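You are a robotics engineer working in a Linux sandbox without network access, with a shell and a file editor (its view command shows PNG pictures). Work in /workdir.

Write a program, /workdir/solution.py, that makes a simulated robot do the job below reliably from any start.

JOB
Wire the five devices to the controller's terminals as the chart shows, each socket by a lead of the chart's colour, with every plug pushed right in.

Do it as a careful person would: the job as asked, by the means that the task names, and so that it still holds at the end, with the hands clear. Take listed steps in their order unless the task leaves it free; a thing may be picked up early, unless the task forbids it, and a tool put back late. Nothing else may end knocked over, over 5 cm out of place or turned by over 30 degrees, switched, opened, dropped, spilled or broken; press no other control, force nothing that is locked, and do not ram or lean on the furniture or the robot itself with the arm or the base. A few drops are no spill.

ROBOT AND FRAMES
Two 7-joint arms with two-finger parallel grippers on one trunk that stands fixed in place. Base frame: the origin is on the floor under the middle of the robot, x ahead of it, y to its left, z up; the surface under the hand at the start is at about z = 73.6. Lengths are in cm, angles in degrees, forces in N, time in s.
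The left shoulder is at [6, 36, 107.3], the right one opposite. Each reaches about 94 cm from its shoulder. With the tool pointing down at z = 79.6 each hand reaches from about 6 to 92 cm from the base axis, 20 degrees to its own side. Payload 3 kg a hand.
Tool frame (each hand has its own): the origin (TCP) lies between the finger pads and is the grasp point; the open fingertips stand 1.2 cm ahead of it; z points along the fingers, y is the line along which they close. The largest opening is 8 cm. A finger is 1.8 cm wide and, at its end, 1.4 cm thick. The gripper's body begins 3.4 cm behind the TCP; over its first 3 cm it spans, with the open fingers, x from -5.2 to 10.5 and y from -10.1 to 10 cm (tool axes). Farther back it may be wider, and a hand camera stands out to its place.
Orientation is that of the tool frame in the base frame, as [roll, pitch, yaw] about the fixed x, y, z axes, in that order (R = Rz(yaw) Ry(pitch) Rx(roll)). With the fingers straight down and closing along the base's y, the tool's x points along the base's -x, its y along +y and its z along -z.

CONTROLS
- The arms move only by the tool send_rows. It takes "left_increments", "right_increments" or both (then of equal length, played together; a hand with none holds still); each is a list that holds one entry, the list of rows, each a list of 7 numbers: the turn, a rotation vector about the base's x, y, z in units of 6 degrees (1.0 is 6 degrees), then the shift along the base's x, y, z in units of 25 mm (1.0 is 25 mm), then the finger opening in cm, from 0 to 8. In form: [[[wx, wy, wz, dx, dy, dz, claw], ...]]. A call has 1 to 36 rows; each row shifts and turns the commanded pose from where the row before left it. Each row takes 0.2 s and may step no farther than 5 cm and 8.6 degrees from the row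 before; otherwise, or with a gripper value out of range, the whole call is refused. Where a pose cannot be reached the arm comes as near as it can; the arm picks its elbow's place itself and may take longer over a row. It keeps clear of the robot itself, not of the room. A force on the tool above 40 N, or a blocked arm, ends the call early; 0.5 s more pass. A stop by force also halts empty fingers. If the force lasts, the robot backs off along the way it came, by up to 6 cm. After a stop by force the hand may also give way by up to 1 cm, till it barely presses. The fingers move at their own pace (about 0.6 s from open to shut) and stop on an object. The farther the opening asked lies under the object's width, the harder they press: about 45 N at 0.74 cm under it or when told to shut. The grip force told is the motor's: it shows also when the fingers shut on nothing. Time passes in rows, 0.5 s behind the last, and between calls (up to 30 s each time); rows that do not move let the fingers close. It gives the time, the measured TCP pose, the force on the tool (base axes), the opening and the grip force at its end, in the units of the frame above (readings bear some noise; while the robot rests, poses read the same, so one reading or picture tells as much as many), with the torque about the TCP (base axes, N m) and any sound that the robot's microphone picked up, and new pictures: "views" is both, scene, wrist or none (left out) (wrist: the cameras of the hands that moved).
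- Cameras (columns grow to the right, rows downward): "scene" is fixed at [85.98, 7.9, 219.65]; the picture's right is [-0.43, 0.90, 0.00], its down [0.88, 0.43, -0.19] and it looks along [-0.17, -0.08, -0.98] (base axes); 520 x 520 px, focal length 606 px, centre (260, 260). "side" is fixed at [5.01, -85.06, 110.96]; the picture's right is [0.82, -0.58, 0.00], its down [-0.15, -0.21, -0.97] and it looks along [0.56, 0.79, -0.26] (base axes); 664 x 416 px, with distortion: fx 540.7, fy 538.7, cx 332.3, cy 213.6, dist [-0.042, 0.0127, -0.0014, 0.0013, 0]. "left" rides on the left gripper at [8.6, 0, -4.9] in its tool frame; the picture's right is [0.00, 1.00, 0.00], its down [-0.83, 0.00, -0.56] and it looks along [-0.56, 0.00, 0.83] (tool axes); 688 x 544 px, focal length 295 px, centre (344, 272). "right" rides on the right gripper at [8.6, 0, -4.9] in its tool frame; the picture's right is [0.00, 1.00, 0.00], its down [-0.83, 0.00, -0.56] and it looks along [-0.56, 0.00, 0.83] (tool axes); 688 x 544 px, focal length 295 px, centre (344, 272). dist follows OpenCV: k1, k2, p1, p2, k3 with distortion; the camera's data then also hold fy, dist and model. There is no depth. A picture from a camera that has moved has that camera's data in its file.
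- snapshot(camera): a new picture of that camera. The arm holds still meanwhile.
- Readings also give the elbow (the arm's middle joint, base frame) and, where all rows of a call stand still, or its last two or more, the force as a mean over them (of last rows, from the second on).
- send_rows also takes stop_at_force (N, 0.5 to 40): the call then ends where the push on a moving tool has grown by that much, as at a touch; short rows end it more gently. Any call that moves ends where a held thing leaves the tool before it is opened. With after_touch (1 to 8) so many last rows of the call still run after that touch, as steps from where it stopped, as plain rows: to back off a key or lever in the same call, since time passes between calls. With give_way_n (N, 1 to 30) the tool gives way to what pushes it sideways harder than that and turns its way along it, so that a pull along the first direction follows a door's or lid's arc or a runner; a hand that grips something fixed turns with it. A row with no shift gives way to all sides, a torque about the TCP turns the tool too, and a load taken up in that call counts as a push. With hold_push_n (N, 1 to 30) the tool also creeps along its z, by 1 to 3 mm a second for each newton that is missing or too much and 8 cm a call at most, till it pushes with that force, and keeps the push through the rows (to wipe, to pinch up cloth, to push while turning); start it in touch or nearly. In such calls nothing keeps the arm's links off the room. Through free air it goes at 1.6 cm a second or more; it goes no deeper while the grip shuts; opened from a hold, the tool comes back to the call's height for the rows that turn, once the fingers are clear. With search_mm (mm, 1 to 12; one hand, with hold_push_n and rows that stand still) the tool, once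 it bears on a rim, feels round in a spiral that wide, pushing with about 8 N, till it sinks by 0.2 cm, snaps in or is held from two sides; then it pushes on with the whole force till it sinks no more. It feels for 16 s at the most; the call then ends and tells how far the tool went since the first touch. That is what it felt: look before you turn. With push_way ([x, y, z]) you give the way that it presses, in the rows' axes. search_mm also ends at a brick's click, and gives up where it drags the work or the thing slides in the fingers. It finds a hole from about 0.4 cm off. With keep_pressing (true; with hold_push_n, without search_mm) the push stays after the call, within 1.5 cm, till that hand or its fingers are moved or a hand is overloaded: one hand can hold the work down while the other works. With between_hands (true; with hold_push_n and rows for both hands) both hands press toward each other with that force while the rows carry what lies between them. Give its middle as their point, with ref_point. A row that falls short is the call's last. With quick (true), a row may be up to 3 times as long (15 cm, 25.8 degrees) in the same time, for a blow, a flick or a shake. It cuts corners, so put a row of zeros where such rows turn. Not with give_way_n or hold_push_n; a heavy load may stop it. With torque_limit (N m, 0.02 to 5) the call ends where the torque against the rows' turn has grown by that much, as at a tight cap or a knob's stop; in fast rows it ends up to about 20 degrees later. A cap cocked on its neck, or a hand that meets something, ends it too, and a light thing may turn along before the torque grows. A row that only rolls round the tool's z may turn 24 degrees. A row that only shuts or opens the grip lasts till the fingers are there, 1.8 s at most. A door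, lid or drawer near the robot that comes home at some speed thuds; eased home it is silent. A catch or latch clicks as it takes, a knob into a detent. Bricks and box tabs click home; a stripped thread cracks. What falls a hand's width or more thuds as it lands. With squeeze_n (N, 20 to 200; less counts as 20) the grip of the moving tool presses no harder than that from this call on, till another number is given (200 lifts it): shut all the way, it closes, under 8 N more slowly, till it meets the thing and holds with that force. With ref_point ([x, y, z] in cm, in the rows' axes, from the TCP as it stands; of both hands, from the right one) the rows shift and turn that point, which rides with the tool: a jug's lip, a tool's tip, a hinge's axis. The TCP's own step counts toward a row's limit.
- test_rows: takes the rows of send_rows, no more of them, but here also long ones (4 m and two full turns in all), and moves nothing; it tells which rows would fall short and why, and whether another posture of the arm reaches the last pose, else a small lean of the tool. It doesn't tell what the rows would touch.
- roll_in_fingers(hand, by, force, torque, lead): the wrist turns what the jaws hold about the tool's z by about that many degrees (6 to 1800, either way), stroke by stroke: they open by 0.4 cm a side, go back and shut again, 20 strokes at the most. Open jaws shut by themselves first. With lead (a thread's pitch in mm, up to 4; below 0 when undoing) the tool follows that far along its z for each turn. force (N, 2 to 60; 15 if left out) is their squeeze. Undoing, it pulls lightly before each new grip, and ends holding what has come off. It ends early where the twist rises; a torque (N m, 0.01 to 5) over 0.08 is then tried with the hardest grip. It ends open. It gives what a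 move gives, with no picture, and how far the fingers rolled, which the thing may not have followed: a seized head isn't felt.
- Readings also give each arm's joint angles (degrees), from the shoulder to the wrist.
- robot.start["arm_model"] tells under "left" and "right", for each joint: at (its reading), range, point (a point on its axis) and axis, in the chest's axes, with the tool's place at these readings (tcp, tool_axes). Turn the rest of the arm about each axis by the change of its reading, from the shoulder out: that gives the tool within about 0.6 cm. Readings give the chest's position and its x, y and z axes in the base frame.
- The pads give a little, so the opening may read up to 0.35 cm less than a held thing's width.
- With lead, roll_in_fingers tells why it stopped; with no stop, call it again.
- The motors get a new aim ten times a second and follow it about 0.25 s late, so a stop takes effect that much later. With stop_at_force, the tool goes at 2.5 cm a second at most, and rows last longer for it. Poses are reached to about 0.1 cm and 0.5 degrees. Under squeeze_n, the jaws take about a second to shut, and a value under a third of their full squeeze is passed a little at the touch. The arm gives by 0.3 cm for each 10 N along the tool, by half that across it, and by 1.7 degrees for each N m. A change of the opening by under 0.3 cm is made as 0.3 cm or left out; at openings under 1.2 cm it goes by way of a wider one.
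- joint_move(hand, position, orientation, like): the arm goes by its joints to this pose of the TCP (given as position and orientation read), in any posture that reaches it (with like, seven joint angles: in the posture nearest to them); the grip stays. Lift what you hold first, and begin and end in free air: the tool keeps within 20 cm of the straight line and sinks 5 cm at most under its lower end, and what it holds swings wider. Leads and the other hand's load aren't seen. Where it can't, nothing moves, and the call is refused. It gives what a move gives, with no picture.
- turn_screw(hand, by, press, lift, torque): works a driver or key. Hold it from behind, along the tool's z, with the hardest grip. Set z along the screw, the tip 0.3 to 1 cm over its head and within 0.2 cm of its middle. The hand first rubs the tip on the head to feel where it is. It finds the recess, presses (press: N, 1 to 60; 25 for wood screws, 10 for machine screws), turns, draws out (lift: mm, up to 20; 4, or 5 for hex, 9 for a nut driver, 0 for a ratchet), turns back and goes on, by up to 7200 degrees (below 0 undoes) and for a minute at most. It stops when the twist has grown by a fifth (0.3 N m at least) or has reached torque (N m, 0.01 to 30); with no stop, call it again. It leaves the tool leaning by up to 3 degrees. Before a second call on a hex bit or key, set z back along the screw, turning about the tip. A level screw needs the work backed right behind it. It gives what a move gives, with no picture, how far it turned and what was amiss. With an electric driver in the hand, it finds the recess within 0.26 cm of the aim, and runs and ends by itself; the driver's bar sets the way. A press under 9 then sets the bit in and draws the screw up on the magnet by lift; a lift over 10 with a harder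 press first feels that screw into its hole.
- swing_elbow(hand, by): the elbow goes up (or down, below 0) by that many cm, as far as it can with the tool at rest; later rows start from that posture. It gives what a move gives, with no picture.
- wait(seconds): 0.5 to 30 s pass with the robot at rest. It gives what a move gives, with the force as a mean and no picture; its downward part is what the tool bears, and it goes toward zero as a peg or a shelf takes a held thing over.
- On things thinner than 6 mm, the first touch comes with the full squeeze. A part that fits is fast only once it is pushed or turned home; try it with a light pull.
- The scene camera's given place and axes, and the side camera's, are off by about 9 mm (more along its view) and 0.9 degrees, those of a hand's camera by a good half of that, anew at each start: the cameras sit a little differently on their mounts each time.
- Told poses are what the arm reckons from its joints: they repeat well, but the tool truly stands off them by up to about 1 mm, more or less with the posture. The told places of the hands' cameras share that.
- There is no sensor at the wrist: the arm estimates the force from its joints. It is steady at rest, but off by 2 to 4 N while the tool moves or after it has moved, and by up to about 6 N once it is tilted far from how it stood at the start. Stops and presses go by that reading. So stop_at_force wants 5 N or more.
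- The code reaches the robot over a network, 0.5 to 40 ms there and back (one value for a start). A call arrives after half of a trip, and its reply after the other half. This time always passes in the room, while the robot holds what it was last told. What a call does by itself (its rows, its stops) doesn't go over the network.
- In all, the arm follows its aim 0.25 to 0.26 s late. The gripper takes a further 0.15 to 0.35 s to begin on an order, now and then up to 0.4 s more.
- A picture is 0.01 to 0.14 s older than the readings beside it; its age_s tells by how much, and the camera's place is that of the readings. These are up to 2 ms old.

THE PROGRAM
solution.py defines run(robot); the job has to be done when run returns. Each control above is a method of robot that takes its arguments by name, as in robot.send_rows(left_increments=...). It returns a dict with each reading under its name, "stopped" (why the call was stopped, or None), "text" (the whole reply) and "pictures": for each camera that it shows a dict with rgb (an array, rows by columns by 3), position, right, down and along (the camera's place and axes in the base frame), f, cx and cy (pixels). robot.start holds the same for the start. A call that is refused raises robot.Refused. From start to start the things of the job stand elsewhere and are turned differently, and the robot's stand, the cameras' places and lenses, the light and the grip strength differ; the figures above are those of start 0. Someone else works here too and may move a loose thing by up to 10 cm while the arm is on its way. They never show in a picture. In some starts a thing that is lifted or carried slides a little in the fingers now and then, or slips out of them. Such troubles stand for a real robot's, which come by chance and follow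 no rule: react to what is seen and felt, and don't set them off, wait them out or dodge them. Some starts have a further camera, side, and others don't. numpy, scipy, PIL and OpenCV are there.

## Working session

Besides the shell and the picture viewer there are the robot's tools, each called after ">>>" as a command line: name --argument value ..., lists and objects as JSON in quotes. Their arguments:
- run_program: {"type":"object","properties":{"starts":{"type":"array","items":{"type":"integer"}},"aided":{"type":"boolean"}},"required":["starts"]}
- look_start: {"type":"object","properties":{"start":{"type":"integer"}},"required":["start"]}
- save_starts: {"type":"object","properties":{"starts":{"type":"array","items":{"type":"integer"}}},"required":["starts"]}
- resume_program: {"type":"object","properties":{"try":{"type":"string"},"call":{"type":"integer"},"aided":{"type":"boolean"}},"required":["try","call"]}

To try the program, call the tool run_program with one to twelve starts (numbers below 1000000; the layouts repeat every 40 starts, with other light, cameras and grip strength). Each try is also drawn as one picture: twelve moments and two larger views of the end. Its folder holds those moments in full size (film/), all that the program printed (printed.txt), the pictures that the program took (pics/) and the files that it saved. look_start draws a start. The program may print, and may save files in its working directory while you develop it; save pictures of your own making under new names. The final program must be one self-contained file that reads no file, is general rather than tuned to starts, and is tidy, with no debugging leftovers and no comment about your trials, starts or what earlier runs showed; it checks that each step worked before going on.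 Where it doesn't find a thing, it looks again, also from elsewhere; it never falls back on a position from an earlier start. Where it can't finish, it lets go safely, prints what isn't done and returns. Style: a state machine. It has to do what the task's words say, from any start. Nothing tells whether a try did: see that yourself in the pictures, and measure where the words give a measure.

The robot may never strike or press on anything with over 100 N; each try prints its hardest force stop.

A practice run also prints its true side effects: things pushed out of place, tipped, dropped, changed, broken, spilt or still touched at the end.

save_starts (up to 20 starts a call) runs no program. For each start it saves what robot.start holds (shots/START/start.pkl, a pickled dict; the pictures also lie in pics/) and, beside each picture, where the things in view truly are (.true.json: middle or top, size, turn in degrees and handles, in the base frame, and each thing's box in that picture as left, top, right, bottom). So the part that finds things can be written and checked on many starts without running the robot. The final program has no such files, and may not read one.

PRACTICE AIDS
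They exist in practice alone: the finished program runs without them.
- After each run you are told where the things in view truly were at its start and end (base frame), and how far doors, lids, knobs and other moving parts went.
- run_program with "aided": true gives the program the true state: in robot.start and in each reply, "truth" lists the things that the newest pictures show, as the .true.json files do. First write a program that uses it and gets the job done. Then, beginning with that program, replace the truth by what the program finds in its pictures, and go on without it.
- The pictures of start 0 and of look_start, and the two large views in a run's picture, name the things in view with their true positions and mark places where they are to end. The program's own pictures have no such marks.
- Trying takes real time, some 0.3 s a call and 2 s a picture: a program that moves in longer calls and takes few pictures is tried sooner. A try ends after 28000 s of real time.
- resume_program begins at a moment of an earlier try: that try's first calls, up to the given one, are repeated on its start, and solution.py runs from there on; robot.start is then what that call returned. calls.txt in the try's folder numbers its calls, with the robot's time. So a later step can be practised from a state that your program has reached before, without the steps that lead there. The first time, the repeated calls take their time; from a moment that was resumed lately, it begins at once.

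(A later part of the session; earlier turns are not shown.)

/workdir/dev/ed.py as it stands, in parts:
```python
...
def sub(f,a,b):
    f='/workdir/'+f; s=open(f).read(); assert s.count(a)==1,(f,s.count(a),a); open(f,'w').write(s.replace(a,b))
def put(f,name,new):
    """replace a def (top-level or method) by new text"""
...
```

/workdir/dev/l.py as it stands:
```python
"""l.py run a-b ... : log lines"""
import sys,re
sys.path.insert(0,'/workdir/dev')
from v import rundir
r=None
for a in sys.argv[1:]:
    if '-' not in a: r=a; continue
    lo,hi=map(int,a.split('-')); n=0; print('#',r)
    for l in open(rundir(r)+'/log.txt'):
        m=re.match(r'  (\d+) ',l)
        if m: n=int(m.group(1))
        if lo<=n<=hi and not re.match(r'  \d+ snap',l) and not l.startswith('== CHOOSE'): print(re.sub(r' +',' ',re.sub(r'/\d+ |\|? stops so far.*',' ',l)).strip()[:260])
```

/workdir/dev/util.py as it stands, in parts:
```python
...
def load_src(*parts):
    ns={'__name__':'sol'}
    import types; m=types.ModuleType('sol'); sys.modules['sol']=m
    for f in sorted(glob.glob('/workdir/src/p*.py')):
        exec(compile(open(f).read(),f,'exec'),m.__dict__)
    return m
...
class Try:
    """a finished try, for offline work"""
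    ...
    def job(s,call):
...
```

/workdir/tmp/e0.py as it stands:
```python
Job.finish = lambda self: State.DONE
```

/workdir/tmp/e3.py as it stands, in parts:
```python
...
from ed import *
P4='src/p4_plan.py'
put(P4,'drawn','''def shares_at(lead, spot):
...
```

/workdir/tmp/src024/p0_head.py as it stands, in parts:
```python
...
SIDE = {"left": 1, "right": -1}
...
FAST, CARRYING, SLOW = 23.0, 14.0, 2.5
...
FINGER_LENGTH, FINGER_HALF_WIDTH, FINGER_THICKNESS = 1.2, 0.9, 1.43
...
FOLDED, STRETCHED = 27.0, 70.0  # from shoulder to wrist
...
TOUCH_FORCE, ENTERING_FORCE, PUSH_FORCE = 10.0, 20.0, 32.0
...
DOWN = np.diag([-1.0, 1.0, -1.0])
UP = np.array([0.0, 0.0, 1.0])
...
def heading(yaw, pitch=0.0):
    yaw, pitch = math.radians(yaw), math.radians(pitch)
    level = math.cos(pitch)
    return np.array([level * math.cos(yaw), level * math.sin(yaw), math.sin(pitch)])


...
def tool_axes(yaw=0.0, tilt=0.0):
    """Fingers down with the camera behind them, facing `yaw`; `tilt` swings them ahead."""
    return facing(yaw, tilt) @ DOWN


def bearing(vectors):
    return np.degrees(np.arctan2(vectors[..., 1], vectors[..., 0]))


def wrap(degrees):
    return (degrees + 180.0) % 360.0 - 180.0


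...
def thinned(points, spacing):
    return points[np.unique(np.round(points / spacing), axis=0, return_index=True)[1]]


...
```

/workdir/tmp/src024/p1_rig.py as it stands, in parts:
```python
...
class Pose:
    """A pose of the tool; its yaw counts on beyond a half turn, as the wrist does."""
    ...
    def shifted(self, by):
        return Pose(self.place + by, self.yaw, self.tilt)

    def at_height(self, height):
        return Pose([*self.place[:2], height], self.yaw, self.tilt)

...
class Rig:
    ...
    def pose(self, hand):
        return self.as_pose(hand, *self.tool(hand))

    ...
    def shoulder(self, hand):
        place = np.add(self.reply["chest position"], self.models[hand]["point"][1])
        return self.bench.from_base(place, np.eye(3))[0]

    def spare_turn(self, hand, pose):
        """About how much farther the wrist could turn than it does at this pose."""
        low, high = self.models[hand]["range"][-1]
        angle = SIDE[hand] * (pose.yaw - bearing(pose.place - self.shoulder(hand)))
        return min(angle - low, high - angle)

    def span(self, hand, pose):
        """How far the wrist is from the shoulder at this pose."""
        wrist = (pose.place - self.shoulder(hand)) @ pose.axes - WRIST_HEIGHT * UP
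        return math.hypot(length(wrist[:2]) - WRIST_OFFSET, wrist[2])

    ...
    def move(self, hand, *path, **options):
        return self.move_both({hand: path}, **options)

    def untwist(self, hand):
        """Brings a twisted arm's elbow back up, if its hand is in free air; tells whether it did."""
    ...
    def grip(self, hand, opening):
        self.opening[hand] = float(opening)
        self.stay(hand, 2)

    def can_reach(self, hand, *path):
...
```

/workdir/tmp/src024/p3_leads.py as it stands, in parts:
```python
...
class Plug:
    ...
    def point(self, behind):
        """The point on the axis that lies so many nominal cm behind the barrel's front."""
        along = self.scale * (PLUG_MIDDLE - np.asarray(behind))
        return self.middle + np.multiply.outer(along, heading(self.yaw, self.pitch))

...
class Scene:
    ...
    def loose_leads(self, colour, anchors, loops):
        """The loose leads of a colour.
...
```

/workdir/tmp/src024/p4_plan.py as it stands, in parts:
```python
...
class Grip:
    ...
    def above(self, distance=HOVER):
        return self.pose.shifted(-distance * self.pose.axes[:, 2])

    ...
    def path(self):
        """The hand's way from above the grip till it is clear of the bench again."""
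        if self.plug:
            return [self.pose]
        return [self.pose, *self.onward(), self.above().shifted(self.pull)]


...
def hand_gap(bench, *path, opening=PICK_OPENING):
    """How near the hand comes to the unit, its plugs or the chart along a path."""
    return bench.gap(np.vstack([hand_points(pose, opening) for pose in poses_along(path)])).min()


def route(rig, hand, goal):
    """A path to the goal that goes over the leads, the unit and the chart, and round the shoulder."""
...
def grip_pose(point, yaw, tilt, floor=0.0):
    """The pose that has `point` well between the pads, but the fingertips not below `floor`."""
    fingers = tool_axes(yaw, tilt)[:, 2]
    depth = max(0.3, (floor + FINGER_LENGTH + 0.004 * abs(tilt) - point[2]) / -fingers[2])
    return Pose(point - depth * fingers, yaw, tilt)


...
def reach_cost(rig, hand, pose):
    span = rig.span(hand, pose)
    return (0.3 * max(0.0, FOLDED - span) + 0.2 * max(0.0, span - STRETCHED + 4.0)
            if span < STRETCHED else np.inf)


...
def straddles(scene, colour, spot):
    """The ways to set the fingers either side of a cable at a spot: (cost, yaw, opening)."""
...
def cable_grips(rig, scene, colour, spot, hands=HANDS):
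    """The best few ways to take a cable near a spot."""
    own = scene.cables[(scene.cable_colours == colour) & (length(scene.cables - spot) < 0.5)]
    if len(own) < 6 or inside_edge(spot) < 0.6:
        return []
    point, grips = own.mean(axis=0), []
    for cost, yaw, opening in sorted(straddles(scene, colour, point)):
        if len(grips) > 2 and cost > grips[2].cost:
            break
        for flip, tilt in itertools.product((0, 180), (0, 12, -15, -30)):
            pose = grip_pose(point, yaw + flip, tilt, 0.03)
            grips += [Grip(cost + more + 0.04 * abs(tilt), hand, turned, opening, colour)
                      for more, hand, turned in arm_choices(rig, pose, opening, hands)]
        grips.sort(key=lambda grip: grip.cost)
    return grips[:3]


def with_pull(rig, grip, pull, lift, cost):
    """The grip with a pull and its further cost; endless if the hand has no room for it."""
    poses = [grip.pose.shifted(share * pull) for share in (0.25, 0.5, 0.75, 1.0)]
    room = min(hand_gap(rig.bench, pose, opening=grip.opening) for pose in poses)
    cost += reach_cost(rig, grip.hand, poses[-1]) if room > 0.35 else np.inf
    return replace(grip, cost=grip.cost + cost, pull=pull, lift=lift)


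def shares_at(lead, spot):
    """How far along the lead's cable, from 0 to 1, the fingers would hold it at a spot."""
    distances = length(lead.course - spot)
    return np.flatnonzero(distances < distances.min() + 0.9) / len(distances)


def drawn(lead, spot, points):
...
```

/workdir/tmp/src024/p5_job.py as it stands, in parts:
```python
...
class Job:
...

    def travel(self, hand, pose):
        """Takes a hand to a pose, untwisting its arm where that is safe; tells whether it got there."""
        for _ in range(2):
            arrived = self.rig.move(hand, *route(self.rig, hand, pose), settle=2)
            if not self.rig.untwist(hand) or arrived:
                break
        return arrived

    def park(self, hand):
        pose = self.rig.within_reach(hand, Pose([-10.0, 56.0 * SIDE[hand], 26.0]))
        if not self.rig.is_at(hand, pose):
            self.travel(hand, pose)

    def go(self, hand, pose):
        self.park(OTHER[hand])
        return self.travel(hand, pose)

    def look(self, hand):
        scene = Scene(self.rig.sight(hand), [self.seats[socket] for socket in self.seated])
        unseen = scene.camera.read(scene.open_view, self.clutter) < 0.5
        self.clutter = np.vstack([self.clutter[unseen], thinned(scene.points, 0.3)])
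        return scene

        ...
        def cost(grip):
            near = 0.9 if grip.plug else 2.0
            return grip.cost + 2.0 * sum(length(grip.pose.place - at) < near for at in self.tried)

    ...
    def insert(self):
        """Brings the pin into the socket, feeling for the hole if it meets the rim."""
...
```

View /workdir/tmp/m.png

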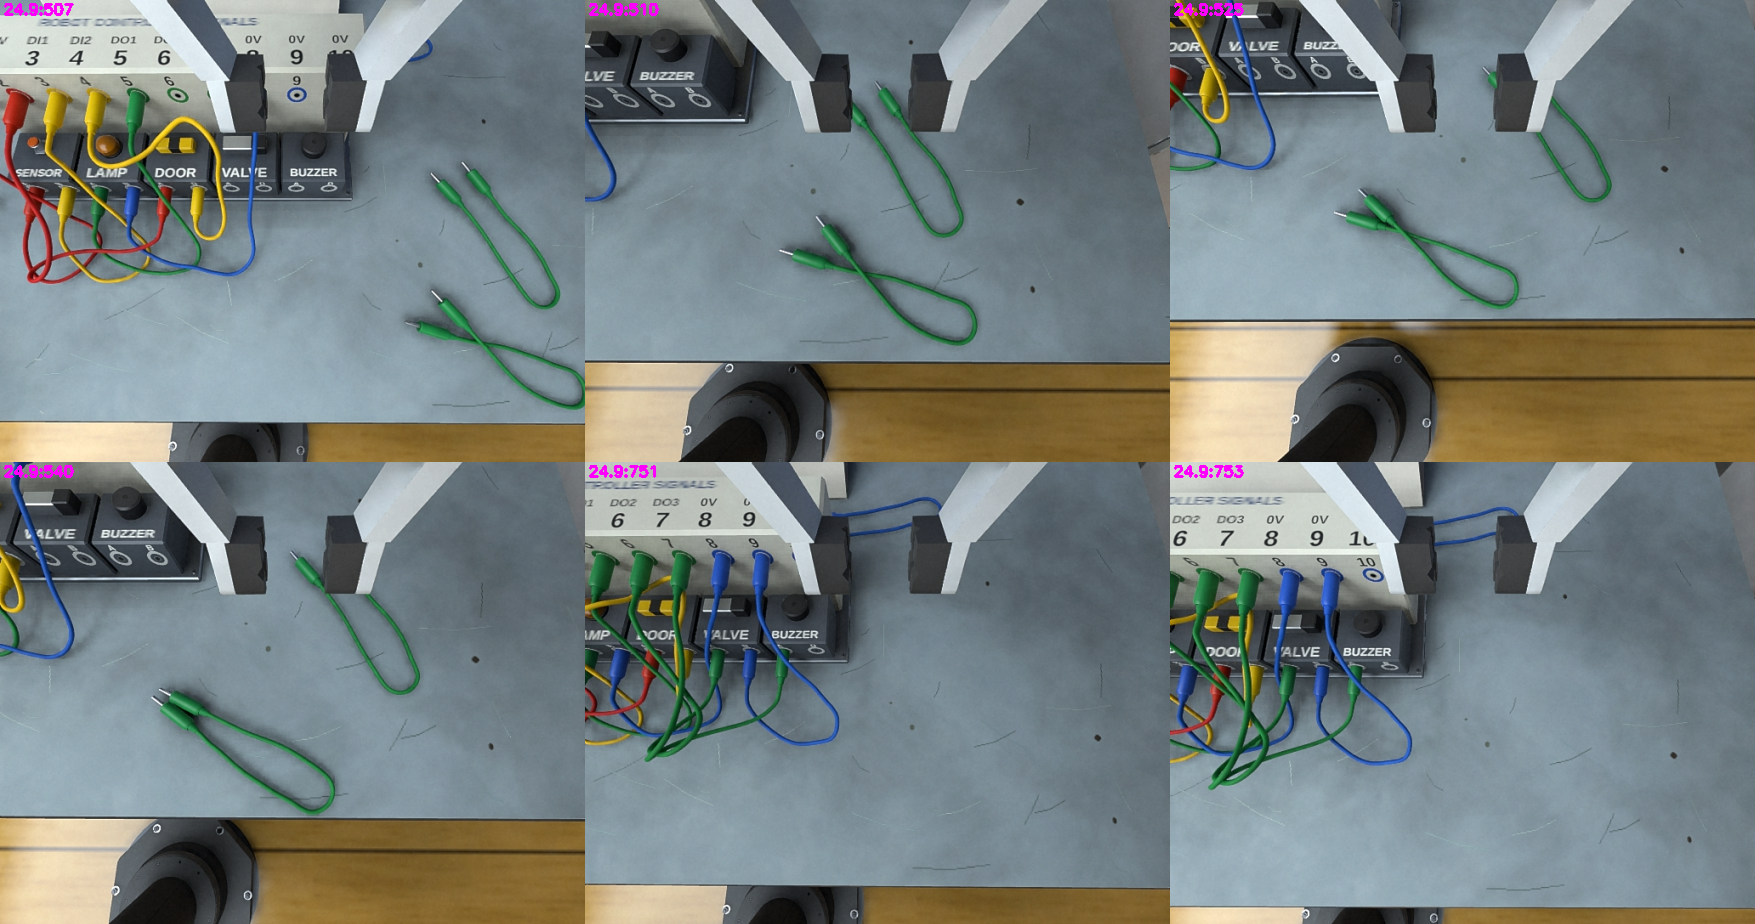

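```bash
cd /workdir && cat dev/why.py; python3 dev/why.py 24.9:755:D9; sed -n '/^class Scene/,$p' src/p3_leads.py
```

```text
"""why.py run:call:socket[:c] ..."""
import sys,time; sys.path.insert(0,'/workdir/dev')
from util import *
np.set_printoptions(suppress=True,precision=1,linewidth=200)
S=load_src(); ims=[]
for a in sys.argv[1:]:
    r,c,so,*cl=a.split(':'); T=Try(S,r); c=min(k for k in T.snaps if k>=int(c)); j=T.job(c); j.socket=('DT'.index(so[0]),int(so[1])); t0=time.time()
    j.clutter=pickle.load(open(T.d+'/state_%03d.pkl'%max(k for k in T.states if k<=c),'rb'))['clutter'].astype(float)
    sc=j.look(T.hand(c)); print(a,'plugs',[(p.middle[:2],round(p.yaw)) for p in sc.plugs if p.colour==j.seat.colour]); seats=(); hands=S.hands_of(j.holds())
    if j.anchor:
        po=sc.pair_off(j.seat.colour,[j.anchor]); p,course=po[j.anchor]; leads=[S.Lead(j.seat.colour,course,p,None,course)]
    elif cl:
        seats=[seat for socket, seat in j.seats.items() if socket[0]==0 and socket>=j.socket]; hands=S.HANDS
        leads=[l for k in S.COLOURS if k!=j.seat.colour for l in j.loose_leads(sc,k) if S.trespass(j.seat,l.points)>0]; print([S.trespass(j.seat,l.points).round(1) for l in leads])
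    else: leads=j.loose_leads(sc,j.seat.colour)
    lines=[l.course for l in leads if l.course is not None]
    for l in leads:
        g=sorted(S.plug_grips(j.rig,sc,l.plug,j.holds()),key=lambda g:g.cost) if l.plug and not cl else []
        t=sorted(S.tugs(j.rig,sc,l,j.clutter,hands,seats),key=lambda g:g.cost) if not j.anchor else []
        print('  lead',len(l.points),l.plug and l.plug.middle[:2],l.partner and l.partner.middle[:2],'grips',[(x.hand[0],round(float(x.cost),1)) for x in g[:2]],'tugs',[(x.hand[0],round(float(x.cost),1),x.pose.place[:2],round(x.pose.yaw),x.pull[:2]) for x in t[:1]],'%.0fs'%(time.time()-t0))
        for x in g[:1]+t[:1]:
            for s in (1,-1): lines.append(x.pose.place+np.array([[a,s*(x.opening/2+b),1.2] for a,b in ((-.9,0),(.9,0),(.9,1.43),(-.9,1.43),(-.9,0))])@x.pose.axes.T)
            if x.pull is not None: lines.append(np.array([x.pose.place,x.pose.place+x.pull])*(1,1,0))
    ims.append(draw(S,sc.sight,sc.plugs,1,True,lines)[100:])
mont(ims,'/workdir/tmp/m.png',2,1)
24.9:755:D9 plugs [(array([ 17.3, -16.5]), 105), (array([ 20.7, -15.7]), 105)]
  lead 757 [ 17.3 -16.5] [ 20.7 -15.7] grips [] tugs [] 1s
class Scene:
    """What a sight shows of the leads that lie on the bench."""

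    def __init__(self, sight, seated):
        self.sight, self.camera, self.bench = sight, sight.camera, sight.bench
        self.ground = self.camera.at_height(sight.pixels, 0.4)
        near = length(self.ground - self.camera.position) < 2.0 * self.camera.position[2]
        open_view = ((inside_edge(self.ground) > 0) & near).astype(np.uint8)
        open_view[sight.finger_row:] = 0
        hulls = [self.camera.project(solid.corners) for solid in self.bench.solids]
        for hull in hulls + [hull for plug in seated for hull in plug.hulls(self.camera)]:
            cv2.fillConvexPoly(open_view, cv2.convexHull(hull.round().astype(np.int32)), 0)
        self.open_view = open_view.astype(np.float32)
        self.plugs = [plug for colour in COLOURS for plug in self.find_plugs(colour)]
        self.cables, self.cable_colours = self.cable_points()
        self.points = np.vstack([self.cables, footprints(self.plugs)])

    def rough_plugs(self, colour):
        """Places and yaws at which the colour has about a plug's shape, the likeliest first."""
        cover = self.sight.cover[colour]
        solid = cv2.morphologyEx(cover, cv2.MORPH_CLOSE, np.ones((2, 2))) * self.open_view > 0.5
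        radius = cv2.distanceTransform(solid.astype(np.uint8), cv2.DIST_L2, 5)
        thick = radius * self.camera.depth(self.ground) / self.camera.focal > 0.42
        spots = self.camera.at_height(self.sight.pixels[thick], PLUG_RADIUS * self.bench.scale)
        spots = thinned(spots, 0.2)[:1500]
        along = np.linspace(-1.2, 1.2, 5)
        template = ((0.4, along, (-0.35, 0.0, 0.35)), (0.15, (-2.7, -2.3, -1.9), [0.0]),
                    (-0.15, (2.2, 2.6), (-0.2, 0.2)), (-0.2, along, (-1.0, 1.0)),
                    (-0.1, (-2.7, -2.3), (-0.7, 0.7)))
        yaws = np.arange(-180.0, 180.0, 7.5)
        scores = 0.0
        for weight, ahead, left in template:
            offsets = [self.bench.scale * lattice(ahead, left, [0.0]) @ facing(y).T for y in yaws]
            scores += weight * self.camera.read(cover, spots[:, None, None] + offsets).mean(axis=2)
        best = scores.max(axis=1)
        return [(spots[k], yaws[scores[k].argmax()]) for k in np.argsort(-best) if best[k] > 0.3]

    def find_plugs(self, colour):
        plugs, tried = [], []
        for spot, yaw in self.rough_plugs(colour):
            if any(length(other.point([0.6, 1.6, 2.6]) - spot).min() < 0.85 for other in tried):
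                continue
            guesses = [Plug(colour, self.bench.scale, spot, yaw + flip) for flip in (0.0, 180.0)]
            plug = max((fit_plug([self.sight], guess, LYING_SPREAD)[0] for guess in guesses),
                       key=lambda each: np.subtract(*self.sight.agreement(each)))
            tried += [guesses[0], plug]
            if self.sight.shows(plug) and all(length(p.middle - plug.middle) > 0.8 for p in plugs):
                plugs.append(plug)
        return plugs

    def cable_points(self):
        """Bench points under all that is coloured and isn't one of the plugs, and their colours."""
        plugs = np.zeros(self.open_view.shape, np.uint8)
        for hull in (hull for plug in self.plugs for hull in plug.hulls(self.camera)):
            cv2.fillConvexPoly(plugs, hull.round().astype(np.int32), 1)
        cables = self.sight.coloured * self.open_view * (1 - cv2.dilate(plugs, np.ones((5, 5))))
        cables = ndimage.binary_opening(cables > 0.5, np.ones((2, 2)))
        points = thinned(self.camera.at_height(self.sight.pixels[cables], CABLE_RADIUS), 0.1)
        return points, np.argmax([self.camera.read(each, points) for each in self.sight.cover], axis=0)

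    def hidden_share(self, plug, behind):
        """How much of the plug's top is covered by other colours, at these places along it."""
        others = np.delete(self.sight.cover, plug.colour, axis=0).max(axis=0)
        return self.camera.read(others, plug.point(behind)).mean()

    def cable_start(self, plug):
        """Where the plug's cable seems to begin, on the bench, and its bearing there."""
        pixels = self.camera.project(plug.point([PLUG_END - 1.0, PLUG_END]))
        before, start = self.camera.at_height(pixels, CABLE_RADIUS)
        return start, bearing(start - before)

    def trace(self, plug, ends):
        """Follows a plug's cable by a beam search.

        Gives (cost, course) of the best way to each of the plugs in `ends` that was reached,
        and under None that of the best way of a cable's length that ends anywhere. Plugs
        that lie side by side are taken to be joined, at a high cost, even if that can't be seen.
        """
        step, unseen = 0.5, 0.2
        turns = np.array([-34.0, -18.0, -7.0, 0.0, 7.0, 18.0, 34.0])
        bare = 1 - np.maximum(self.sight.cover[plug.colour], 0.7 * self.sight.coloured)
        bare[self.camera.rgb[..., :2].min(axis=2) > 235] *= 0.4
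        tolls = cv2.GaussianBlur(bare, (0, 0), 0.8) - unseen
        overhanging = (inside_edge(self.ground) < 0) & (tolls < 0) & (cv2.blur(bare, (15, 15)) > 0.4)
        tolls *= np.maximum(self.open_view, overhanging)
        start, way = self.cable_start(plug)
        courses, ways, costs = start[None, None], np.array([way]), np.zeros(1)
        goals = [(end, *self.cable_start(end)) for end in ends if end is not plug]
        full = round(CABLE_LENGTH / step)
        found = {}
        for end, place, other in goals:
            if length(place - start) < 12.0 and abs(wrap(other - way)) < 60.0:
                bend = (start + place + 0.47 * CABLE_LENGTH * (heading(way) + heading(other))) / 2
                found[end] = 12.0, np.vstack([np.linspace(start, bend, full // 2, endpoint=False),
                                              np.linspace(bend, place, full // 2)])
        for count in range(1, round(1.3 * full)):
            parents = np.repeat(np.arange(len(ways)), len(turns))
            ways = np.add.outer(ways, turns).ravel()
            angles = np.radians(ways)
            heads = courses[parents, -1] + step * np.column_stack(
                [np.cos(angles), np.sin(angles), 0 * angles])
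            costs = np.add.outer(costs, (turns / 45) ** 2).ravel()
            costs += unseen + self.camera.read(tolls, heads)
            order = np.argsort(costs)
            cells = (np.round(heads[:, :2] / 0.25) @ (1e3, 1e6) + np.round(wrap(ways) / 15))[order]
            keep = order[np.sort(np.unique(cells, return_index=True)[1])[:700]]
            courses = np.concatenate([courses[parents[keep]], heads[keep, None]], axis=1)
            heads, ways, costs = heads[keep], ways[keep], costs[keep]
            if count == full:
                found[None] = costs[0], courses[0]
            for end, place, way in goals if count > 0.6 * full else []:
                arrived = np.flatnonzero((length(heads - place) < 0.5) & (abs(wrap(ways - way)) > 120))
                if len(arrived):
                    cost = costs[arrived[0]] + 0.5 * max(0, abs(count - full) - 0.12 * full)
                    if cost < found.get(end, (np.inf,))[0]:
                        found[end] = cost, courses[arrived[0]]
        return found

    def pair_off(self, colour, anchors):
        """Pairs off the ends of one colour: its lying plugs and the seated `anchors`.

        Gives for each end its partner, or None, and the course of its cable.
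        """
        lying = [plug for plug in self.plugs if plug.colour == colour]
        traces = {end: self.trace(end, lying if end in anchors else lying + anchors)
                  for end in anchors + lying}

        def link(one, other):
            there = traces[one].get(other, (np.inf, None))
            back = traces.get(other, {}).get(one, (np.inf, None))
            return there if there[0] <= back[0] else (back[0], back[1][::-1])

        def pairings(ends):
            if not ends:
                yield 0.0, {}
                return
            for other in [None] + ends[1:]:
                cost = link(ends[0], other)[0] if other else min(link(ends[0], None)[0], 8.0) + 2.0
                if other and ends[0] in anchors:
                    cost += 0.6 * max(0.0, length(other.middle - landing_place(ends[0])) - 5.0)
                for more, pairs in pairings([end for end in ends[1:] if end is not other]):
                    yield cost + more, {**pairs, ends[0]: other, other: ends[0]}

        pairs = min(pairings(list(traces)), key=lambda each: each[0])[1]
        return {end: (pairs[end], link(end, pairs[end])[1]) for end in traces}

    def loose_leads(self, colour, anchors, loops):
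        """The loose leads of a colour.

        Of those that are plugged in, `anchors` holds the single plugs and `loops` the pairs.
        """
        rest = np.vstack([self.cables[self.cable_colours == colour],
                          footprints(plug for plug in self.plugs if plug.colour == colour)])
        leads = []
        pairs = self.pair_off(colour, anchors)
        singles = sum(partner is None for partner, _ in pairs.values())
        for plug, (partner, course) in pairs.items():
            distances = distance_to(np.vstack([course, footprints([plug, partner])]), rest)
            points = rest[distances < 0.7]
            hanging = singles == 1 and (inside_edge(points) < 0.5).any()
            if plug in anchors or partner in anchors:
                rest = rest[distances > 1.0]
            elif len(points) and (hanging and not partner or curl(course) > (0 if partner else 90)):
                if partner or self.clear_of(loops, course).mean() > 0.1:
                    leads.append(Lead(colour, points, plug, partner, course))
        for lead in leads:
            rest = rest[distance_to(lead.points, rest) > 1.5]
        rest = thinned(rest[self.clear_of(loops, rest)], 0.3)
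        if len(rest) > 1:
            groups = fclusterdata(rest, 2.5, "distance")
            leads += [Lead(colour, rest[groups == group])
                      for group, count in Counter(groups).items() if count > 25]
        return leads

    def clear_of(self, loops, points):
        """Whether no cable that hangs between these pairs of plugs could show at the points."""
        pixels = self.camera.project(points)
        rays = np.array([self.camera.at_height(pixels, height) for height in (0, 3, 6, 9)])
        ends = np.reshape([[plug.point(PLUG_END) for plug in pair] for pair in loops], (-1, 2, 3))
        spans = length(rays[:, :, None, None] - ends).sum(axis=3)
        return (spans > CABLE_LENGTH - 0.5).all(axis=(0, 2))
```

View /workdir/tmp/m.png

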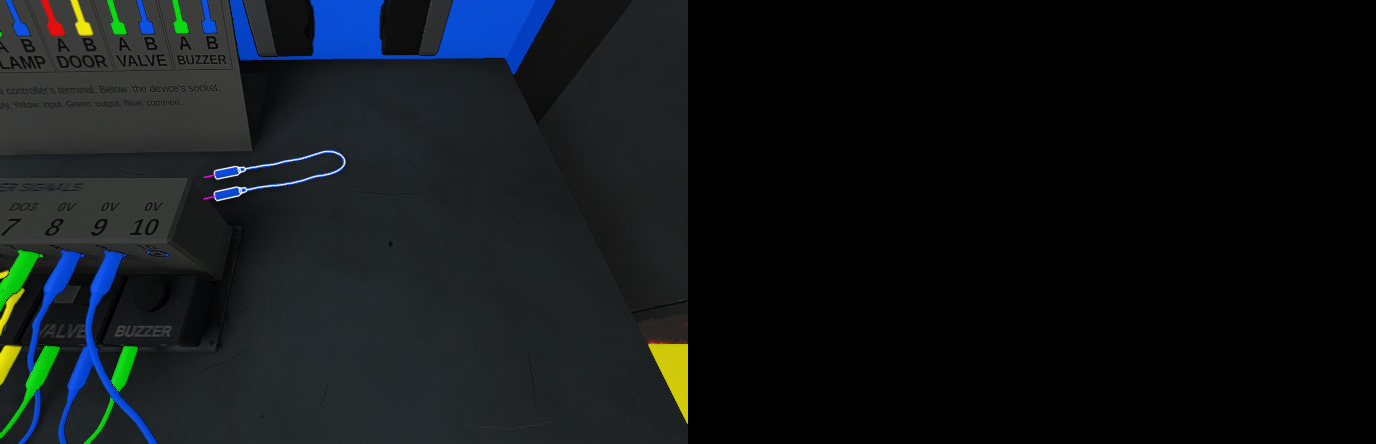

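```bash
cd /workdir && grep -n "def chart_stand" -A14 src/p2_bench.py; grep -n "^class Solid" -A14 src/p*.py | cut -d- -f3-; python3 - <<'E'
import sys; sys.path.insert(0,'/workdir/dev')
from util import *
np.set_printoptions(suppress=True,precision=1,linewidth=200)
S=load_src(); T=Try(S,'24.9'); j=T.job(755); j.socket=(0,9); sc=j.look('right'); l=j.loose_leads(sc,3)[0]
print(j.bench.scale, j.bench.solids[-1].corners, j.rig.shoulder('right'))
for spot in S.thinned(l.points,1.0):
    if spot[1]<-26.5:
        st=sorted(S.straddles(sc,3,spot)); best=[]
        for c,yaw,op in st:
            for f in (0,180):
                for t in (0,12,-15,-30):
                    p=S.grip_pose(spot,yaw+f,t,0.03); best.append((round(float(S.hand_gap(j.bench,p,opening=op)),1),int(S.wrap(yaw+f)),t,round(float(op),1),round(j.rig.span('right',p)),round(j.rig.spare_turn('right',S.replace(p,yaw=S.wrap(p.yaw))))))
        g=S.cable_grips(j.rig,sc,3,spot)
        print(spot,sorted(best)[::-1][:3],[(round(float(x.cost),1),x.pose.yaw,x.pose.tilt) for x in g])
E
```

```text
274:def chart_stand(place):
275-    board = on_chart(place, lattice((-CHART_HALF_WIDTH, CHART_HALF_WIDTH), (0.0, CHART_LENGTH)))
276-    return Solid(np.vstack([board, board * (1, 1, 0) + 6.0 * heading(place[2])]))
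277-
278-
279-def best_picture(sights, points):
280-    """The picture at the points, from the nearest of the sights that show the most of them."""
281-    camera = max((sight.camera for sight in sights), key=lambda each: (
282-        each.sees(points).mean(), -length(points - each.position).mean()))
283-    return camera.read(camera.rgb, points)
284-
285-
286-def read_chart(sights, place, bench):
287-    """The terminal of each device socket, or None if the chart can't be made out.
288-
src/p0_head.py:203:class Solid:
    """A convex obstacle."""

    def __init__(self, corners):
        self.corners = corners
        self.faces = np.unique(ConvexHull(corners).equations.round(6), axis=0)

    def gap(self, points):
        return (points @ self.faces[:, :3].T + self.faces[:, 3]).max(axis=-1)
0.9660471278439269 [[ 24.5 -18.4   0. ]
 [ 38.8 -18.1  24.7]
 [ 23.7  20.8   0. ]
 [ 38.   21.1  24.7]
 [ 30.5 -18.3   0. ]
 [ 44.8 -18.    0. ]
 [ 29.7  20.9   0. ]
 [ 44.   21.2   0. ]] [-63.5 -29.4  33.3]
[ 20.4 -29.6   0.2] [(6.4, 105, 12, 2.9, 77, 104), (5.8, 90, 12, 2.9, 76, 119), (5.7, -90, -30, 2.9, 77, 30)] []
[ 20.2 -29.    0.2] [(6.1, 105, 12, 2.9, 77, 104), (5.8, 90, 12, 3.4, 76, 119), (5.6, -90, -30, 3.4, 77, 29)] []
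[ 19.9 -27.5   0.2] [(5.7, 105, 12, 2.4, 77, 105), (5.4, -105, -30, 3.4, 74, 13), (5.3, -90, -15, 2.9, 76, 28)] []
[ 19.6 -26.7   0.2] [(5.0, -105, -30, 3.4, 73, 13), (4.9, 105, 12, 2.9, 76, 106), (4.9, 90, 12, 2.9, 75, 121)] []
[ 20.9 -30.8   0.2] [(6.6, 120, 12, 2.4, 79, 88), (6.4, 105, 12, 2.4, 78, 103), (6.2, -60, -30, 2.4, 83, 60)] []
[ 20.6 -30.    0.2] [(6.4, 105, 12, 2.4, 77, 103), (5.9, -90, -30, 2.9, 77, 30), (5.8, 90, 12, 2.9, 76, 118)] []
[ 20.6 -29.4   0.2] [(6.3, 105, 12, 2.4, 77, 104), (5.9, -90, -30, 2.9, 77, 29), (5.8, 90, 12, 2.9, 76, 119)] []
[ 20.6 -28.5   0.2] [(5.9, -90, -30, 2.4, 77, 29), (5.8, 105, 12, 2.4, 77, 104), (5.5, 90, 12, 2.4, 76, 119)] []
[ 21.6 -31.5   0.2] [(6.4, -45, -30, 2.4, 86, 76), (5.3, 135, 12, 2.4, 80, 72), (4.8, -45, -15, 2.4, 81, 76)] []
[ 21.6 -31.4   0.2] [(6.3, -45, -30, 2.4, 86, 76), (5.1, 135, 12, 2.4, 80, 73), (4.7, -45, -15, 2.4, 81, 75)] []
[ 22.6 -31.9   0.2] [(3.9, -15, -30, 2.9, 90, 106), (3.5, -15, -15, 2.9, 84, 106), (3.4, 165, 12, 2.9, 83, 42)] []
[ 23.  -31.5   0.2] [(3.8, 15, 0, 2.4, 79, 135), (3.8, -165, 0, 2.4, 79, -45), (3.4, -165, 12, 2.4, 83, -45)] []
[ 23.5 -31.8   0.2] [(4.4, 30, -15, 2.9, 84, 150), (4.3, -150, 12, 2.9, 83, -30), (3.8, 30, 0, 2.9, 79, 151)] []
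[ 23.5 -31.5   0.2] [(4.3, -150, 12, 2.4, 83, -30), (4.2, 30, -15, 2.4, 84, 150), (3.8, 30, 0, 2.4, 79, 150)] []
[ 24.2 -30.5   0.2] [(5.2, 75, 12, 1.9, 79, 133), (5.2, -105, -30, 1.9, 78, 15), (4.8, -120, -30, 1.9, 76, 0)] []
[ 24.2 -28.9   0.2] [(5.9, 105, 12, 2.4, 81, 104), (5.8, 90, 12, 2.4, 80, 119), (5.4, -60, -30, 2.4, 86, 59)] []
[ 23.9 -27.7   0.2] [(5.2, 90, 12, 2.4, 79, 120), (5.1, 105, 12, 2.4, 81, 105), (5.0, -60, -30, 2.4, 86, 58)] []
[ 23.5 -26.9   0.2] [(4.5, 90, 12, 2.4, 79, 120), (4.3, 75, 12, 2.9, 78, 136), (4.3, -75, -30, 2.4, 83, 43)] []
[ 24.6 -30.6   0.2] [(5.2, 75, 12, 2.4, 79, 133), (5.1, -105, -30, 2.4, 79, 15), (4.9, -120, -30, 2.9, 76, 0)] []
[ 24.6 -30.5   0.2] [(5.2, 75, 12, 2.4, 79, 133), (5.1, -105, -30, 2.4, 79, 15), (4.8, -120, -30, 3.4, 76, 0)] []
[ 24.6 -29.5   0.2] [(6.4, 105, 12, 2.4, 81, 104), (5.8, 90, 12, 2.4, 80, 119), (5.2, 75, 12, 2.9, 79, 134)] []
[ 24.6 -28.4   0.2] [(5.8, 105, 12, 2.9, 81, 104), (5.5, 90, 12, 2.9, 80, 119), (5.1, 75, 12, 3.9, 79, 134)] []
```

```bash
cd /workdir && python3 - <<'E'
import sys; sys.path.insert(0,'dev')
from ed import sub, put
put('src/p1_rig.py','spare_turn','''    def spare_turn(self, hand, pose):
        """About how much farther the wrist could turn than it does at this pose."""
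        low, high = self.models[hand]["range"][-1]
        angle = -SIDE[hand] * bearing((pose.place - self.shoulder(hand)) @ pose.axes @ DOWN)
        angle += 360.0 * round((SIDE[hand] * pose.yaw - angle) / 360.0)
        return min(angle - low, high - angle)
''')
sub('src/p4_plan.py','''(0, 180), (0, 12, -15, -30)):
            pose = grip_pose(point, yaw + flip, tilt, 0.03)
''','''(0, 180), (0, 12, -15, -30, -45)):
            pose = Pose(point, yaw + flip, tilt).at_height(finger_drop(tilt) + 0.03)
''')
put('src/p4_plan.py','grip_pose','''def finger_drop(tilt):
    """How far the fingertips reach below the tool's point."""
    return FINGER_LENGTH + 0.004 * min(abs(tilt), 35.0)


def grip_pose(point, yaw, tilt, floor=0.0):
    """The pose that has `point` well between the pads, but the fingertips not below `floor`."""
    fingers = tool_axes(yaw, tilt)[:, 2]
    depth = max(0.3, (floor + finger_drop(tilt) - point[2]) / -fingers[2])
    return Pose(point - depth * fingers, yaw, tilt)
''')
put('src/p4_plan.py','with_pull','''def with_pull(rig, grip, pull, lift, cost):
    """The grip with a pull and its further cost.

    That is endless if the hand has no room for it, or the arm gets near the end of a joint.
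    """
    def ease(pose):
        return min(rig.span(grip.hand, pose) - FOLDED + 4.0, rig.spare_turn(grip.hand, pose) / 3)

    poses = [grip.pose.shifted(share * pull) for share in (0.25, 0.5, 0.75, 1.0)]
    room = min(hand_gap(rig.bench, pose, opening=grip.opening) for pose in poses)
    free = room > 0.35 and ease(grip.above().shifted(pull)) > min(0.0, ease(grip.above()))
    cost += reach_cost(rig, grip.hand, poses[-1]) if free else np.inf
    return replace(grip, cost=grip.cost + cost, pull=pull, lift=lift)
''')
put('src/p5_job.py','travel','''    def travel(self, hand, pose):
        """Takes a hand to a pose, easing its arm where need be; tells whether it got there."""
        for _ in range(3):
            arrived = self.rig.move(hand, *route(self.rig, hand, pose), settle=2)
            eased = self.rig.untwist(hand)
            if arrived or not (eased or self.unfold(hand)):
                break
        return arrived

    def unfold(self, hand):
        """Takes a folded arm out from its shoulder and turns its wrist back; tells whether it did."""
        rig, pose = self.rig, self.rig.pose(hand)
        outward = bearing(pose.place - rig.shoulder(hand))
        far = np.clip(STRETCHED - 10.0 - rig.span(hand, pose), -4.0, 7.0)
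        turn, room = np.clip(outward - pose.yaw, -20.0, 20.0), min(1.0, hand_gap(self.bench, pose))
        for share, rise, aside in itertools.product((1.0, 0.4), (3.0, 0.0), (0, -45, 45, -80, 80)):
            goal = Pose(pose.place + share * (far * heading(outward + aside) + rise * UP),
                        pose.yaw + share * turn, pose.tilt)
            if hand_gap(self.bench, pose, goal) >= room and rig.can_reach(hand, goal):
                return rig.move(hand, goal, speed=SLOW, settle=1, stop_at_force=TOUCH_FORCE)
        return False
''')
E
python3 dev/why.py 24.9:755:D9 24.11:91:D1; grep -n "state_" <(ls runs/024_start11) | head -8 | tr '\n' ' '; python3 dev/build.py limit=4 resume=24.11:104:1,24.9:751:1 extra=tmp/e0.py
```

```text
24.9:755:D9 plugs [(array([ 17.3, -16.5]), 105), (array([ 20.7, -15.7]), 105)]
  lead 757 [ 17.3 -16.5] [ 20.7 -15.7] grips [] tugs [('r', 8.1, array([ 19. , -23.8]), -120, array([-9.9, -9.9]))] 1s
24.11:91:D1 plugs [(array([-4.9, 23.2]), -75), (array([-7.9, 23.3]), -69)]
  lead 1264 [-4.9 23.2] [-7.9 23.3] grips [] tugs [('l', 7.0, array([-10.5,  31.1]), -75, array([-5. ,  8.7]))] 2s
9:state_021.pkl 10:state_056.pkl 11:state_087.pkl 12:state_104.pkl 13:state_1059.pkl 14:state_1073.pkl 15:state_1087.pkl 16:state_1101.pkl /workdir/runs/024_start11 104 178.9
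/workdir/runs/024_start9 749 1401.9
```

>>> resume_program --try "024_start11" --call 104

```text
start 11: the program ran to its end; ended at 241 s after 33 calls; force stops 0; side effects: none; picture: runs/025_start11/film.png
truly, at the start (base frame, cm): red patch lead middle [34.9, 33.0, 73.3]; red plug middle [33.4, 22.0, 73.6], turned 9.0 degrees; red plug middle [43.3, 26.5, 73.6], turned -144.0 degrees; red patch lead middle [67.9, 44.9, 73.3]; red plug middle [62.8, 36.6, 73.6], turned 157.0 degrees; red plug middle [66.9, 34.9, 73.6], turned 158.0 degrees; yellow patch lead middle [45.5, 34.8, 73.3]; yellow plug middle [49.4, 25.7, 73.6], turned 178.0 degrees; yellow plug middle [52.2, 27.5, 73.6], turned -147.0 degrees; yellow patch lead middle [43.8, -20.7, 73.3]; yellow plug middle [41.3, -10.7, 73.6], turned 166.0 degrees; yellow plug middle [44.8, -11.4, 73.6], turned -167.0 degrees; green patch lead middle [49.4, 45.8, 73.4]; green plug middle [47.8, 36.9, 73.6], turned -172.0 degrees; green plug middle [50.7, 35.5, 73.6], turned -180.0 degrees; green patch lead middle [50.0, -12.4, 73.3]
truly, at the end (base frame, cm): red patch lead middle [51.8, 22.9, 76.3]; red plug middle [59.5, 27.0, 82.8], turned -63.0 degrees; red plug middle [53.4, 25.9, 76.2], turned 115.0 degrees; red patch lead middle [67.9, 44.9, 73.3]; red plug middle [62.8, 36.6, 73.6], turned 157.0 degrees; red plug middle [66.9, 34.9, 73.6], turned 158.0 degrees; yellow patch lead middle [42.1, 17.5, 74.0]; yellow plug middle [43.6, 4.7, 73.6], turned -157.0 degrees; yellow plug middle [54.0, 22.3, 76.2], turned -156.0 degrees; yellow patch lead middle [43.8, -20.7, 73.3]; yellow plug middle [41.3, -10.7, 73.6], turned 166.0 degrees; yellow plug middle [44.8, -11.4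, 73.6], turned -167.0 degrees; green patch lead middle [49.5, 45.8, 73.4]; green plug middle [47.6, 36.6, 73.6], turned -176.0 degrees; green plug middle [50.7, 35.6, 73.6], turned -180.0 degrees; green patch lead middle [50.0, -12.4, 73.3]
tries {} sounds {'snap'} clock 240.6 gaps {}
```

>>> resume_program --try "024_start9" --call 749

```text
start 9: the program ran to its end; ended at 1490 s after 47 calls; force stops 0; side effects: none; picture: runs/026_start9/film.png
truly, at the start (base frame, cm): red patch lead middle [44.8, 20.9, 74.3]; red plug middle [45.4, 11.1, 74.6], turned 161.0 degrees; red plug middle [48.7, 11.9, 74.6], turned 32.0 degrees; red patch lead middle [66.3, 42.7, 74.3]; red plug middle [65.6, 33.0, 74.6], turned -18.0 degrees; red plug middle [71.4, 34.4, 74.6], turned 128.0 degrees; yellow patch lead middle [53.7, 23.4, 74.9]; yellow plug middle [55.3, 17.1, 74.6], turned -21.0 degrees; yellow plug middle [58.5, 16.1, 74.6], turned -15.0 degrees; yellow patch lead middle [44.5, -19.3, 74.3]; yellow plug middle [46.6, -9.9, 74.6], turned -28.0 degrees; yellow plug middle [51.4, -11.6, 74.6], turned -32.0 degrees; green patch lead middle [48.8, 33.0, 74.3]; green plug middle [50.6, 23.3, 74.6], turned -168.0 degrees; green plug middle [53.8, 24.5, 74.6], turned 22.0 degrees; green patch lead middle [51.3, -33.9, 74.4]
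truly, at the end (base frame, cm): red patch lead middle [55.9, 17.6, 77.5]; red plug middle [64.8, 21.5, 83.8], turned -82.0 degrees; red plug middle [58.7, 20.3, 77.3], turned 89.0 degrees; red patch lead middle [55.7, 12.3, 80.3]; red plug middle [65.5, 18.0, 83.8], turned -88.0 degrees; red plug middle [61.4, 6.3, 77.2], turned 100.0 degrees; yellow patch lead middle [63.1, 3.5, 81.5]; yellow plug middle [66.8, 10.9, 83.8], turned -80.0 degrees; yellow plug middle [62.0, 2.8, 77.2], turned 101.0 degrees; yellow patch lead middle [56.4, 11.7, 77.5]; yellow plug middle [59.4, 16.8, 77.2], turned -77.0 degrees; yellow plug middle [66.1, 14.5, 83.8], turned 100.0 degrees; green patch lead middle [57.5, 6.3, 77.4]; green plug middle [67.5, 7.4, 83.8], turned -88.0 degrees; green plug middle [60.0, 13.3, 77.2], turned 105.0 degrees; green patch lead middle [57.7, -1.4, 81.9]
tries {'D9': 2} sounds {'snap'} clock 1490.2 gaps {}
```

```bash
cd /workdir; python3 dev/s.py 25.11 | cut -c1-200; python3 dev/l.py 25.11 104-114 | cut -c1-230; python3 dev/s.py 26.9 | cut -c1-200; python3 dev/l.py 26.9 755-772 | cut -c1-200; python3 dev/s.py -b 24.20 24.14 24.23 24.0 | cut -c1-200
```

```text
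# 025_start11
  D1/1 CLE FAR105 111 FIN 113 GRAl14 116 CAR ALI 123 INS PRE * REL 137 FIN
# 25.11
105 180.3 l[-19.16 38.23 6.3 ] y90 t-0.2 F[ 1 0 -2] w1.97 left hand out of reach, approached as far as the arm can: row 1 (row 1: the arm would meet the robot's body; s
107 184.2 l[-12.16 39.3 9.31] y70 t-0.1 F[ 0 0 -2] w1.97
108 188.3 l[-4.72 5.52 22.42] y-0 t-20.9 F[ 1 3 -2] w1.97
109 190.5 l[-4.74 5.51 22.41] y-0 t-20.8 F[ 1 3 -5] w1.97 JOINT [-34 19 57 121 -4 66 37] [ 15 11 7 120 10 67 26]
110 191.4 l[-4.73 5.53 22.4 ] y-0 t-20.8 F[ 1 3 -5] w1.97
== FIND_LEAD D1 try 1
112 195.7 l[-2.73 24.01 22.37] y0 t-21.2 F[ 2 2 -2] w1.97
== GRASP D1 try 1 left cost 14.25 [-9.69 28.54 1.37] y-53 t0 yellow None
# 026_start9
  D9/1 CLE 751 FIN 753 755 TUGr24 758
  D9/2 CLE 770 FIN 772 774 GRAr17 777 CAR ALI 784 INS srch PRE * REL 796 FIN
# 26.9
== TUG D9 try 1 right cost 24.72 [ 19.05 -24.12 1.37] y-120 t-45 blue [-9.9 -9.9 0. ]
757 1413.1 r[ 7.87 -25.26 19.36] y0 t-4.7 F[-1 1 -1] w1.99
760 1419.6 r[ 16.53 -28.49 6.31] y-120 t-45.3 F[ 0 -1 -2] w3.90
761 1422.3 r[ 18.34 -25.45 2.89] y-120 t-45.3 F[ 0 0 -2] w3.90
762 1423.6 r[ 18.9 -24.32 1.61] y-120 t-44.5 F[ 0 -1 -1] w3.90
763 1424.9 r[ 19.02 -24.09 1.5 ] y-120 t-44.5 F[-1 -2 0] w3.90
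764 1425.6 r[ 19.01 -24.1 1.56] y-120 t-44.5 F[-1 -1 -2] w3.90
765 1427.1 r[ 19. -24.09 1.56] y-120 t-44.1 F[ 0 -1 -2] w0.20
766 1434.2 r[ 9.17 -33.88 2. ] y-120 t-45.0 F[-1 0 -2] w0.20
767 1435.5 r[ 9.17 -33.88 1.98] y-120 t-45.0 F[-1 0 -2] w2.03
768 1437.0 r[ 6.64 -38.13 6.97] y-120 t-45.3 F[ 0 0 -3] w2.03
== CLEAR D9 try 2
769 1442.4 r[ -4.81 -23.14 22.45] y-0 t-21.0 F[ 0 -1 -1] w2.03
== FIND_LEAD D9 try 2
771 1444.8 r[ -2.71 -23.99 22.31] y0 t-21.0 F[ 0 0 -1] w2.03
# 024_start20
  D0/1 CLE 26 TUGl10 29
  D0/2 CLE 44 TUGl7 47
  D0/3 CLE 58 TUGl7 61
  D1/1 CLE 128 FIN 130 GRAl9 133 CAR ALI 141 SWE ALI 146 INS PRE * REL 161
  T2/1 FIN 163 GRAl3 166
  T2/2 FIN 173 GRAl3 176
  T2/3 FIN 184 GRAl3 187
  T2/4 FIN 195 GRAl4 198
  T2/5 FIN 206 208 GRAl5 211 CAR ALI 219 INS srch PRE * REL FORCE235 236
  D2/1 CLE FORCE237 238 FIN 242 GRAl13 245 CAR ALI 253 INS PRE * REL 268
  T1/1 FIN 388 GRAl0 391 CAR ALI 398 INS srch PRE REL 415 417 419
  T1/2 UNP 421 ALI 433 INS srch PRE * REL 448 450 452
  D5/1 CLE 455 TUGr4 458
  D5/2 CLE 470 FIN TUGr13 473
  D6/1 CLE 541 FIN 544 546 549 TUGr18 552
  D7/1 CLE 631 FIN TUGr20 634
  D8/1 CLE 701 FIN TUGr20 704
  D9/1 CLE 771 FIN 773 775 TUGr21 778
  D9/2 CLE 789 FIN 791 793 GRAr18 796 CAR ALI 803 INS ALI 811 INS PRE REL 834 836 838
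  D9/3 UNP 841
  D9/4 CLE 850 FIN GRAr11 853 CAR FORCE859 SET FORCE860
  T9/1 FIN 892 GRAr1 895 CAR ALI 902 INS PRE * REL 916 918 920
  T9/1 INS 923 925 928 930 FIN
# 024_start14
  D0/1 CLE 24 TUGl7 27
  D1/1 CLE 90 FIN 92 GRAl20 95 CAR THUD101 ALI 104 INS PRE * REL 119
  T4/1 FIN 180 GRAl0 183 CAR ALI 190 INS PRE * REL 204 206 208
  D3/1 CLE 210 TUGr5 214 FORCE221
  D3/2 CLE 228 TUGr5 232
  D3/3 CLE 244 FIN 246 GRAl14 249 CAR ALI 257 SWE ALI 260 INS PRE * REL 274
  T1/1 FIN 342 GRAl0 345 CAR ALI 352 INS PRE * REL 364 366 368
  D5/1 CLE 373 TUGr7 376
  D5/2 CLE 387 FIN t25 415 t25 443 446 448 t25
  T3/1 FIN 563 565
  D5/8 UNP 568 POP576 CAR ALI 584 INS PRE * REL 598
  T5/1 FIN 657 GRAl1 661 CAR ALI 668 INS PRE * REL 681 683 685
  T9/1 INS 870 872 875 879 FIN
# 024_start23
  D0/1 CLE 24 FIN TUGl18 27
  D1/1 CLE 92 FIN 94 GRAl14 97 CAR FORCE102 SET FORCE103
  D1/2 CLE 108 FIN 110 GRAl11 113
  D1/3 CLE 115 FIN 117 TUGl16 120
  D1/4 CLE 132 FIN 134 GRAl15 137 CAR ALI 145 SWE ALI 148 INS PRE * REL 162
  D2/1 CLE 195 FIN TUGr11 199
  D4/1 CLE 323 FIN 325 327 TUGl27 330
  D5/1 CLE 403 FIN TUGr17 406
  D7/1 CLE 535 FIN 538 TUGl23 541
  D7/2 CLE 554 FIN 557 TUGl17 560
  T8/1 FIN 608 GRAr0 611 CAR ALI 618 SET
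  T9/1 INS 767 769 772 774 FIN
# 024_start0
  D1/1 CLE 79 FIN 81 TUGl19 84
  D1/2 CLE 97 FIN 99 TUGl18 102
  D2/1 CLE 167 FIN TUGr13 171
  T7/1 FIN 274 GRAr0 278 CAR ALI 285 INS srch PRE * REL 299 301 303
  D4/1 CLE 306 FIN 308 310 GRAl23 313 CAR SET
  D4/2 CLE 326 FIN GRAr2 330 CAR ALI 338 SWE ALI 341 INS PRE * REL 357
  D5/1 CLE 391 FIN GRAr10 394 CAR ALI 401 SWE ALI 404 INS PRE * REL 417
  T3/1 FIN 419 421
  D5/2 UNP 423 POP431 CAR ALI 439 INS srch PRE * REL 452
  T5/1 FIN 511 GRAr0 514 CAR ALI 521 INS PRE * REL 536 538 540
  T8/1 FIN 575 GRAr0 578 CAR ALI 586 INS srch PRE * REL 599 601 603
  T6/1 FIN 635 GRAr0 638 CAR ALI 646 INS PRE * REL 661 663 665
  D9/1 CLE 667 FIN 669 671 GRAr19 674 CAR ALI 683 INS PRE * REL 695 697 701
  T9/1 FIN 703 GRAr0 706 CAR ALI 713 INS PRE * REL 727 729 731
  T9/1 INS 734 736 739 741 FIN
```

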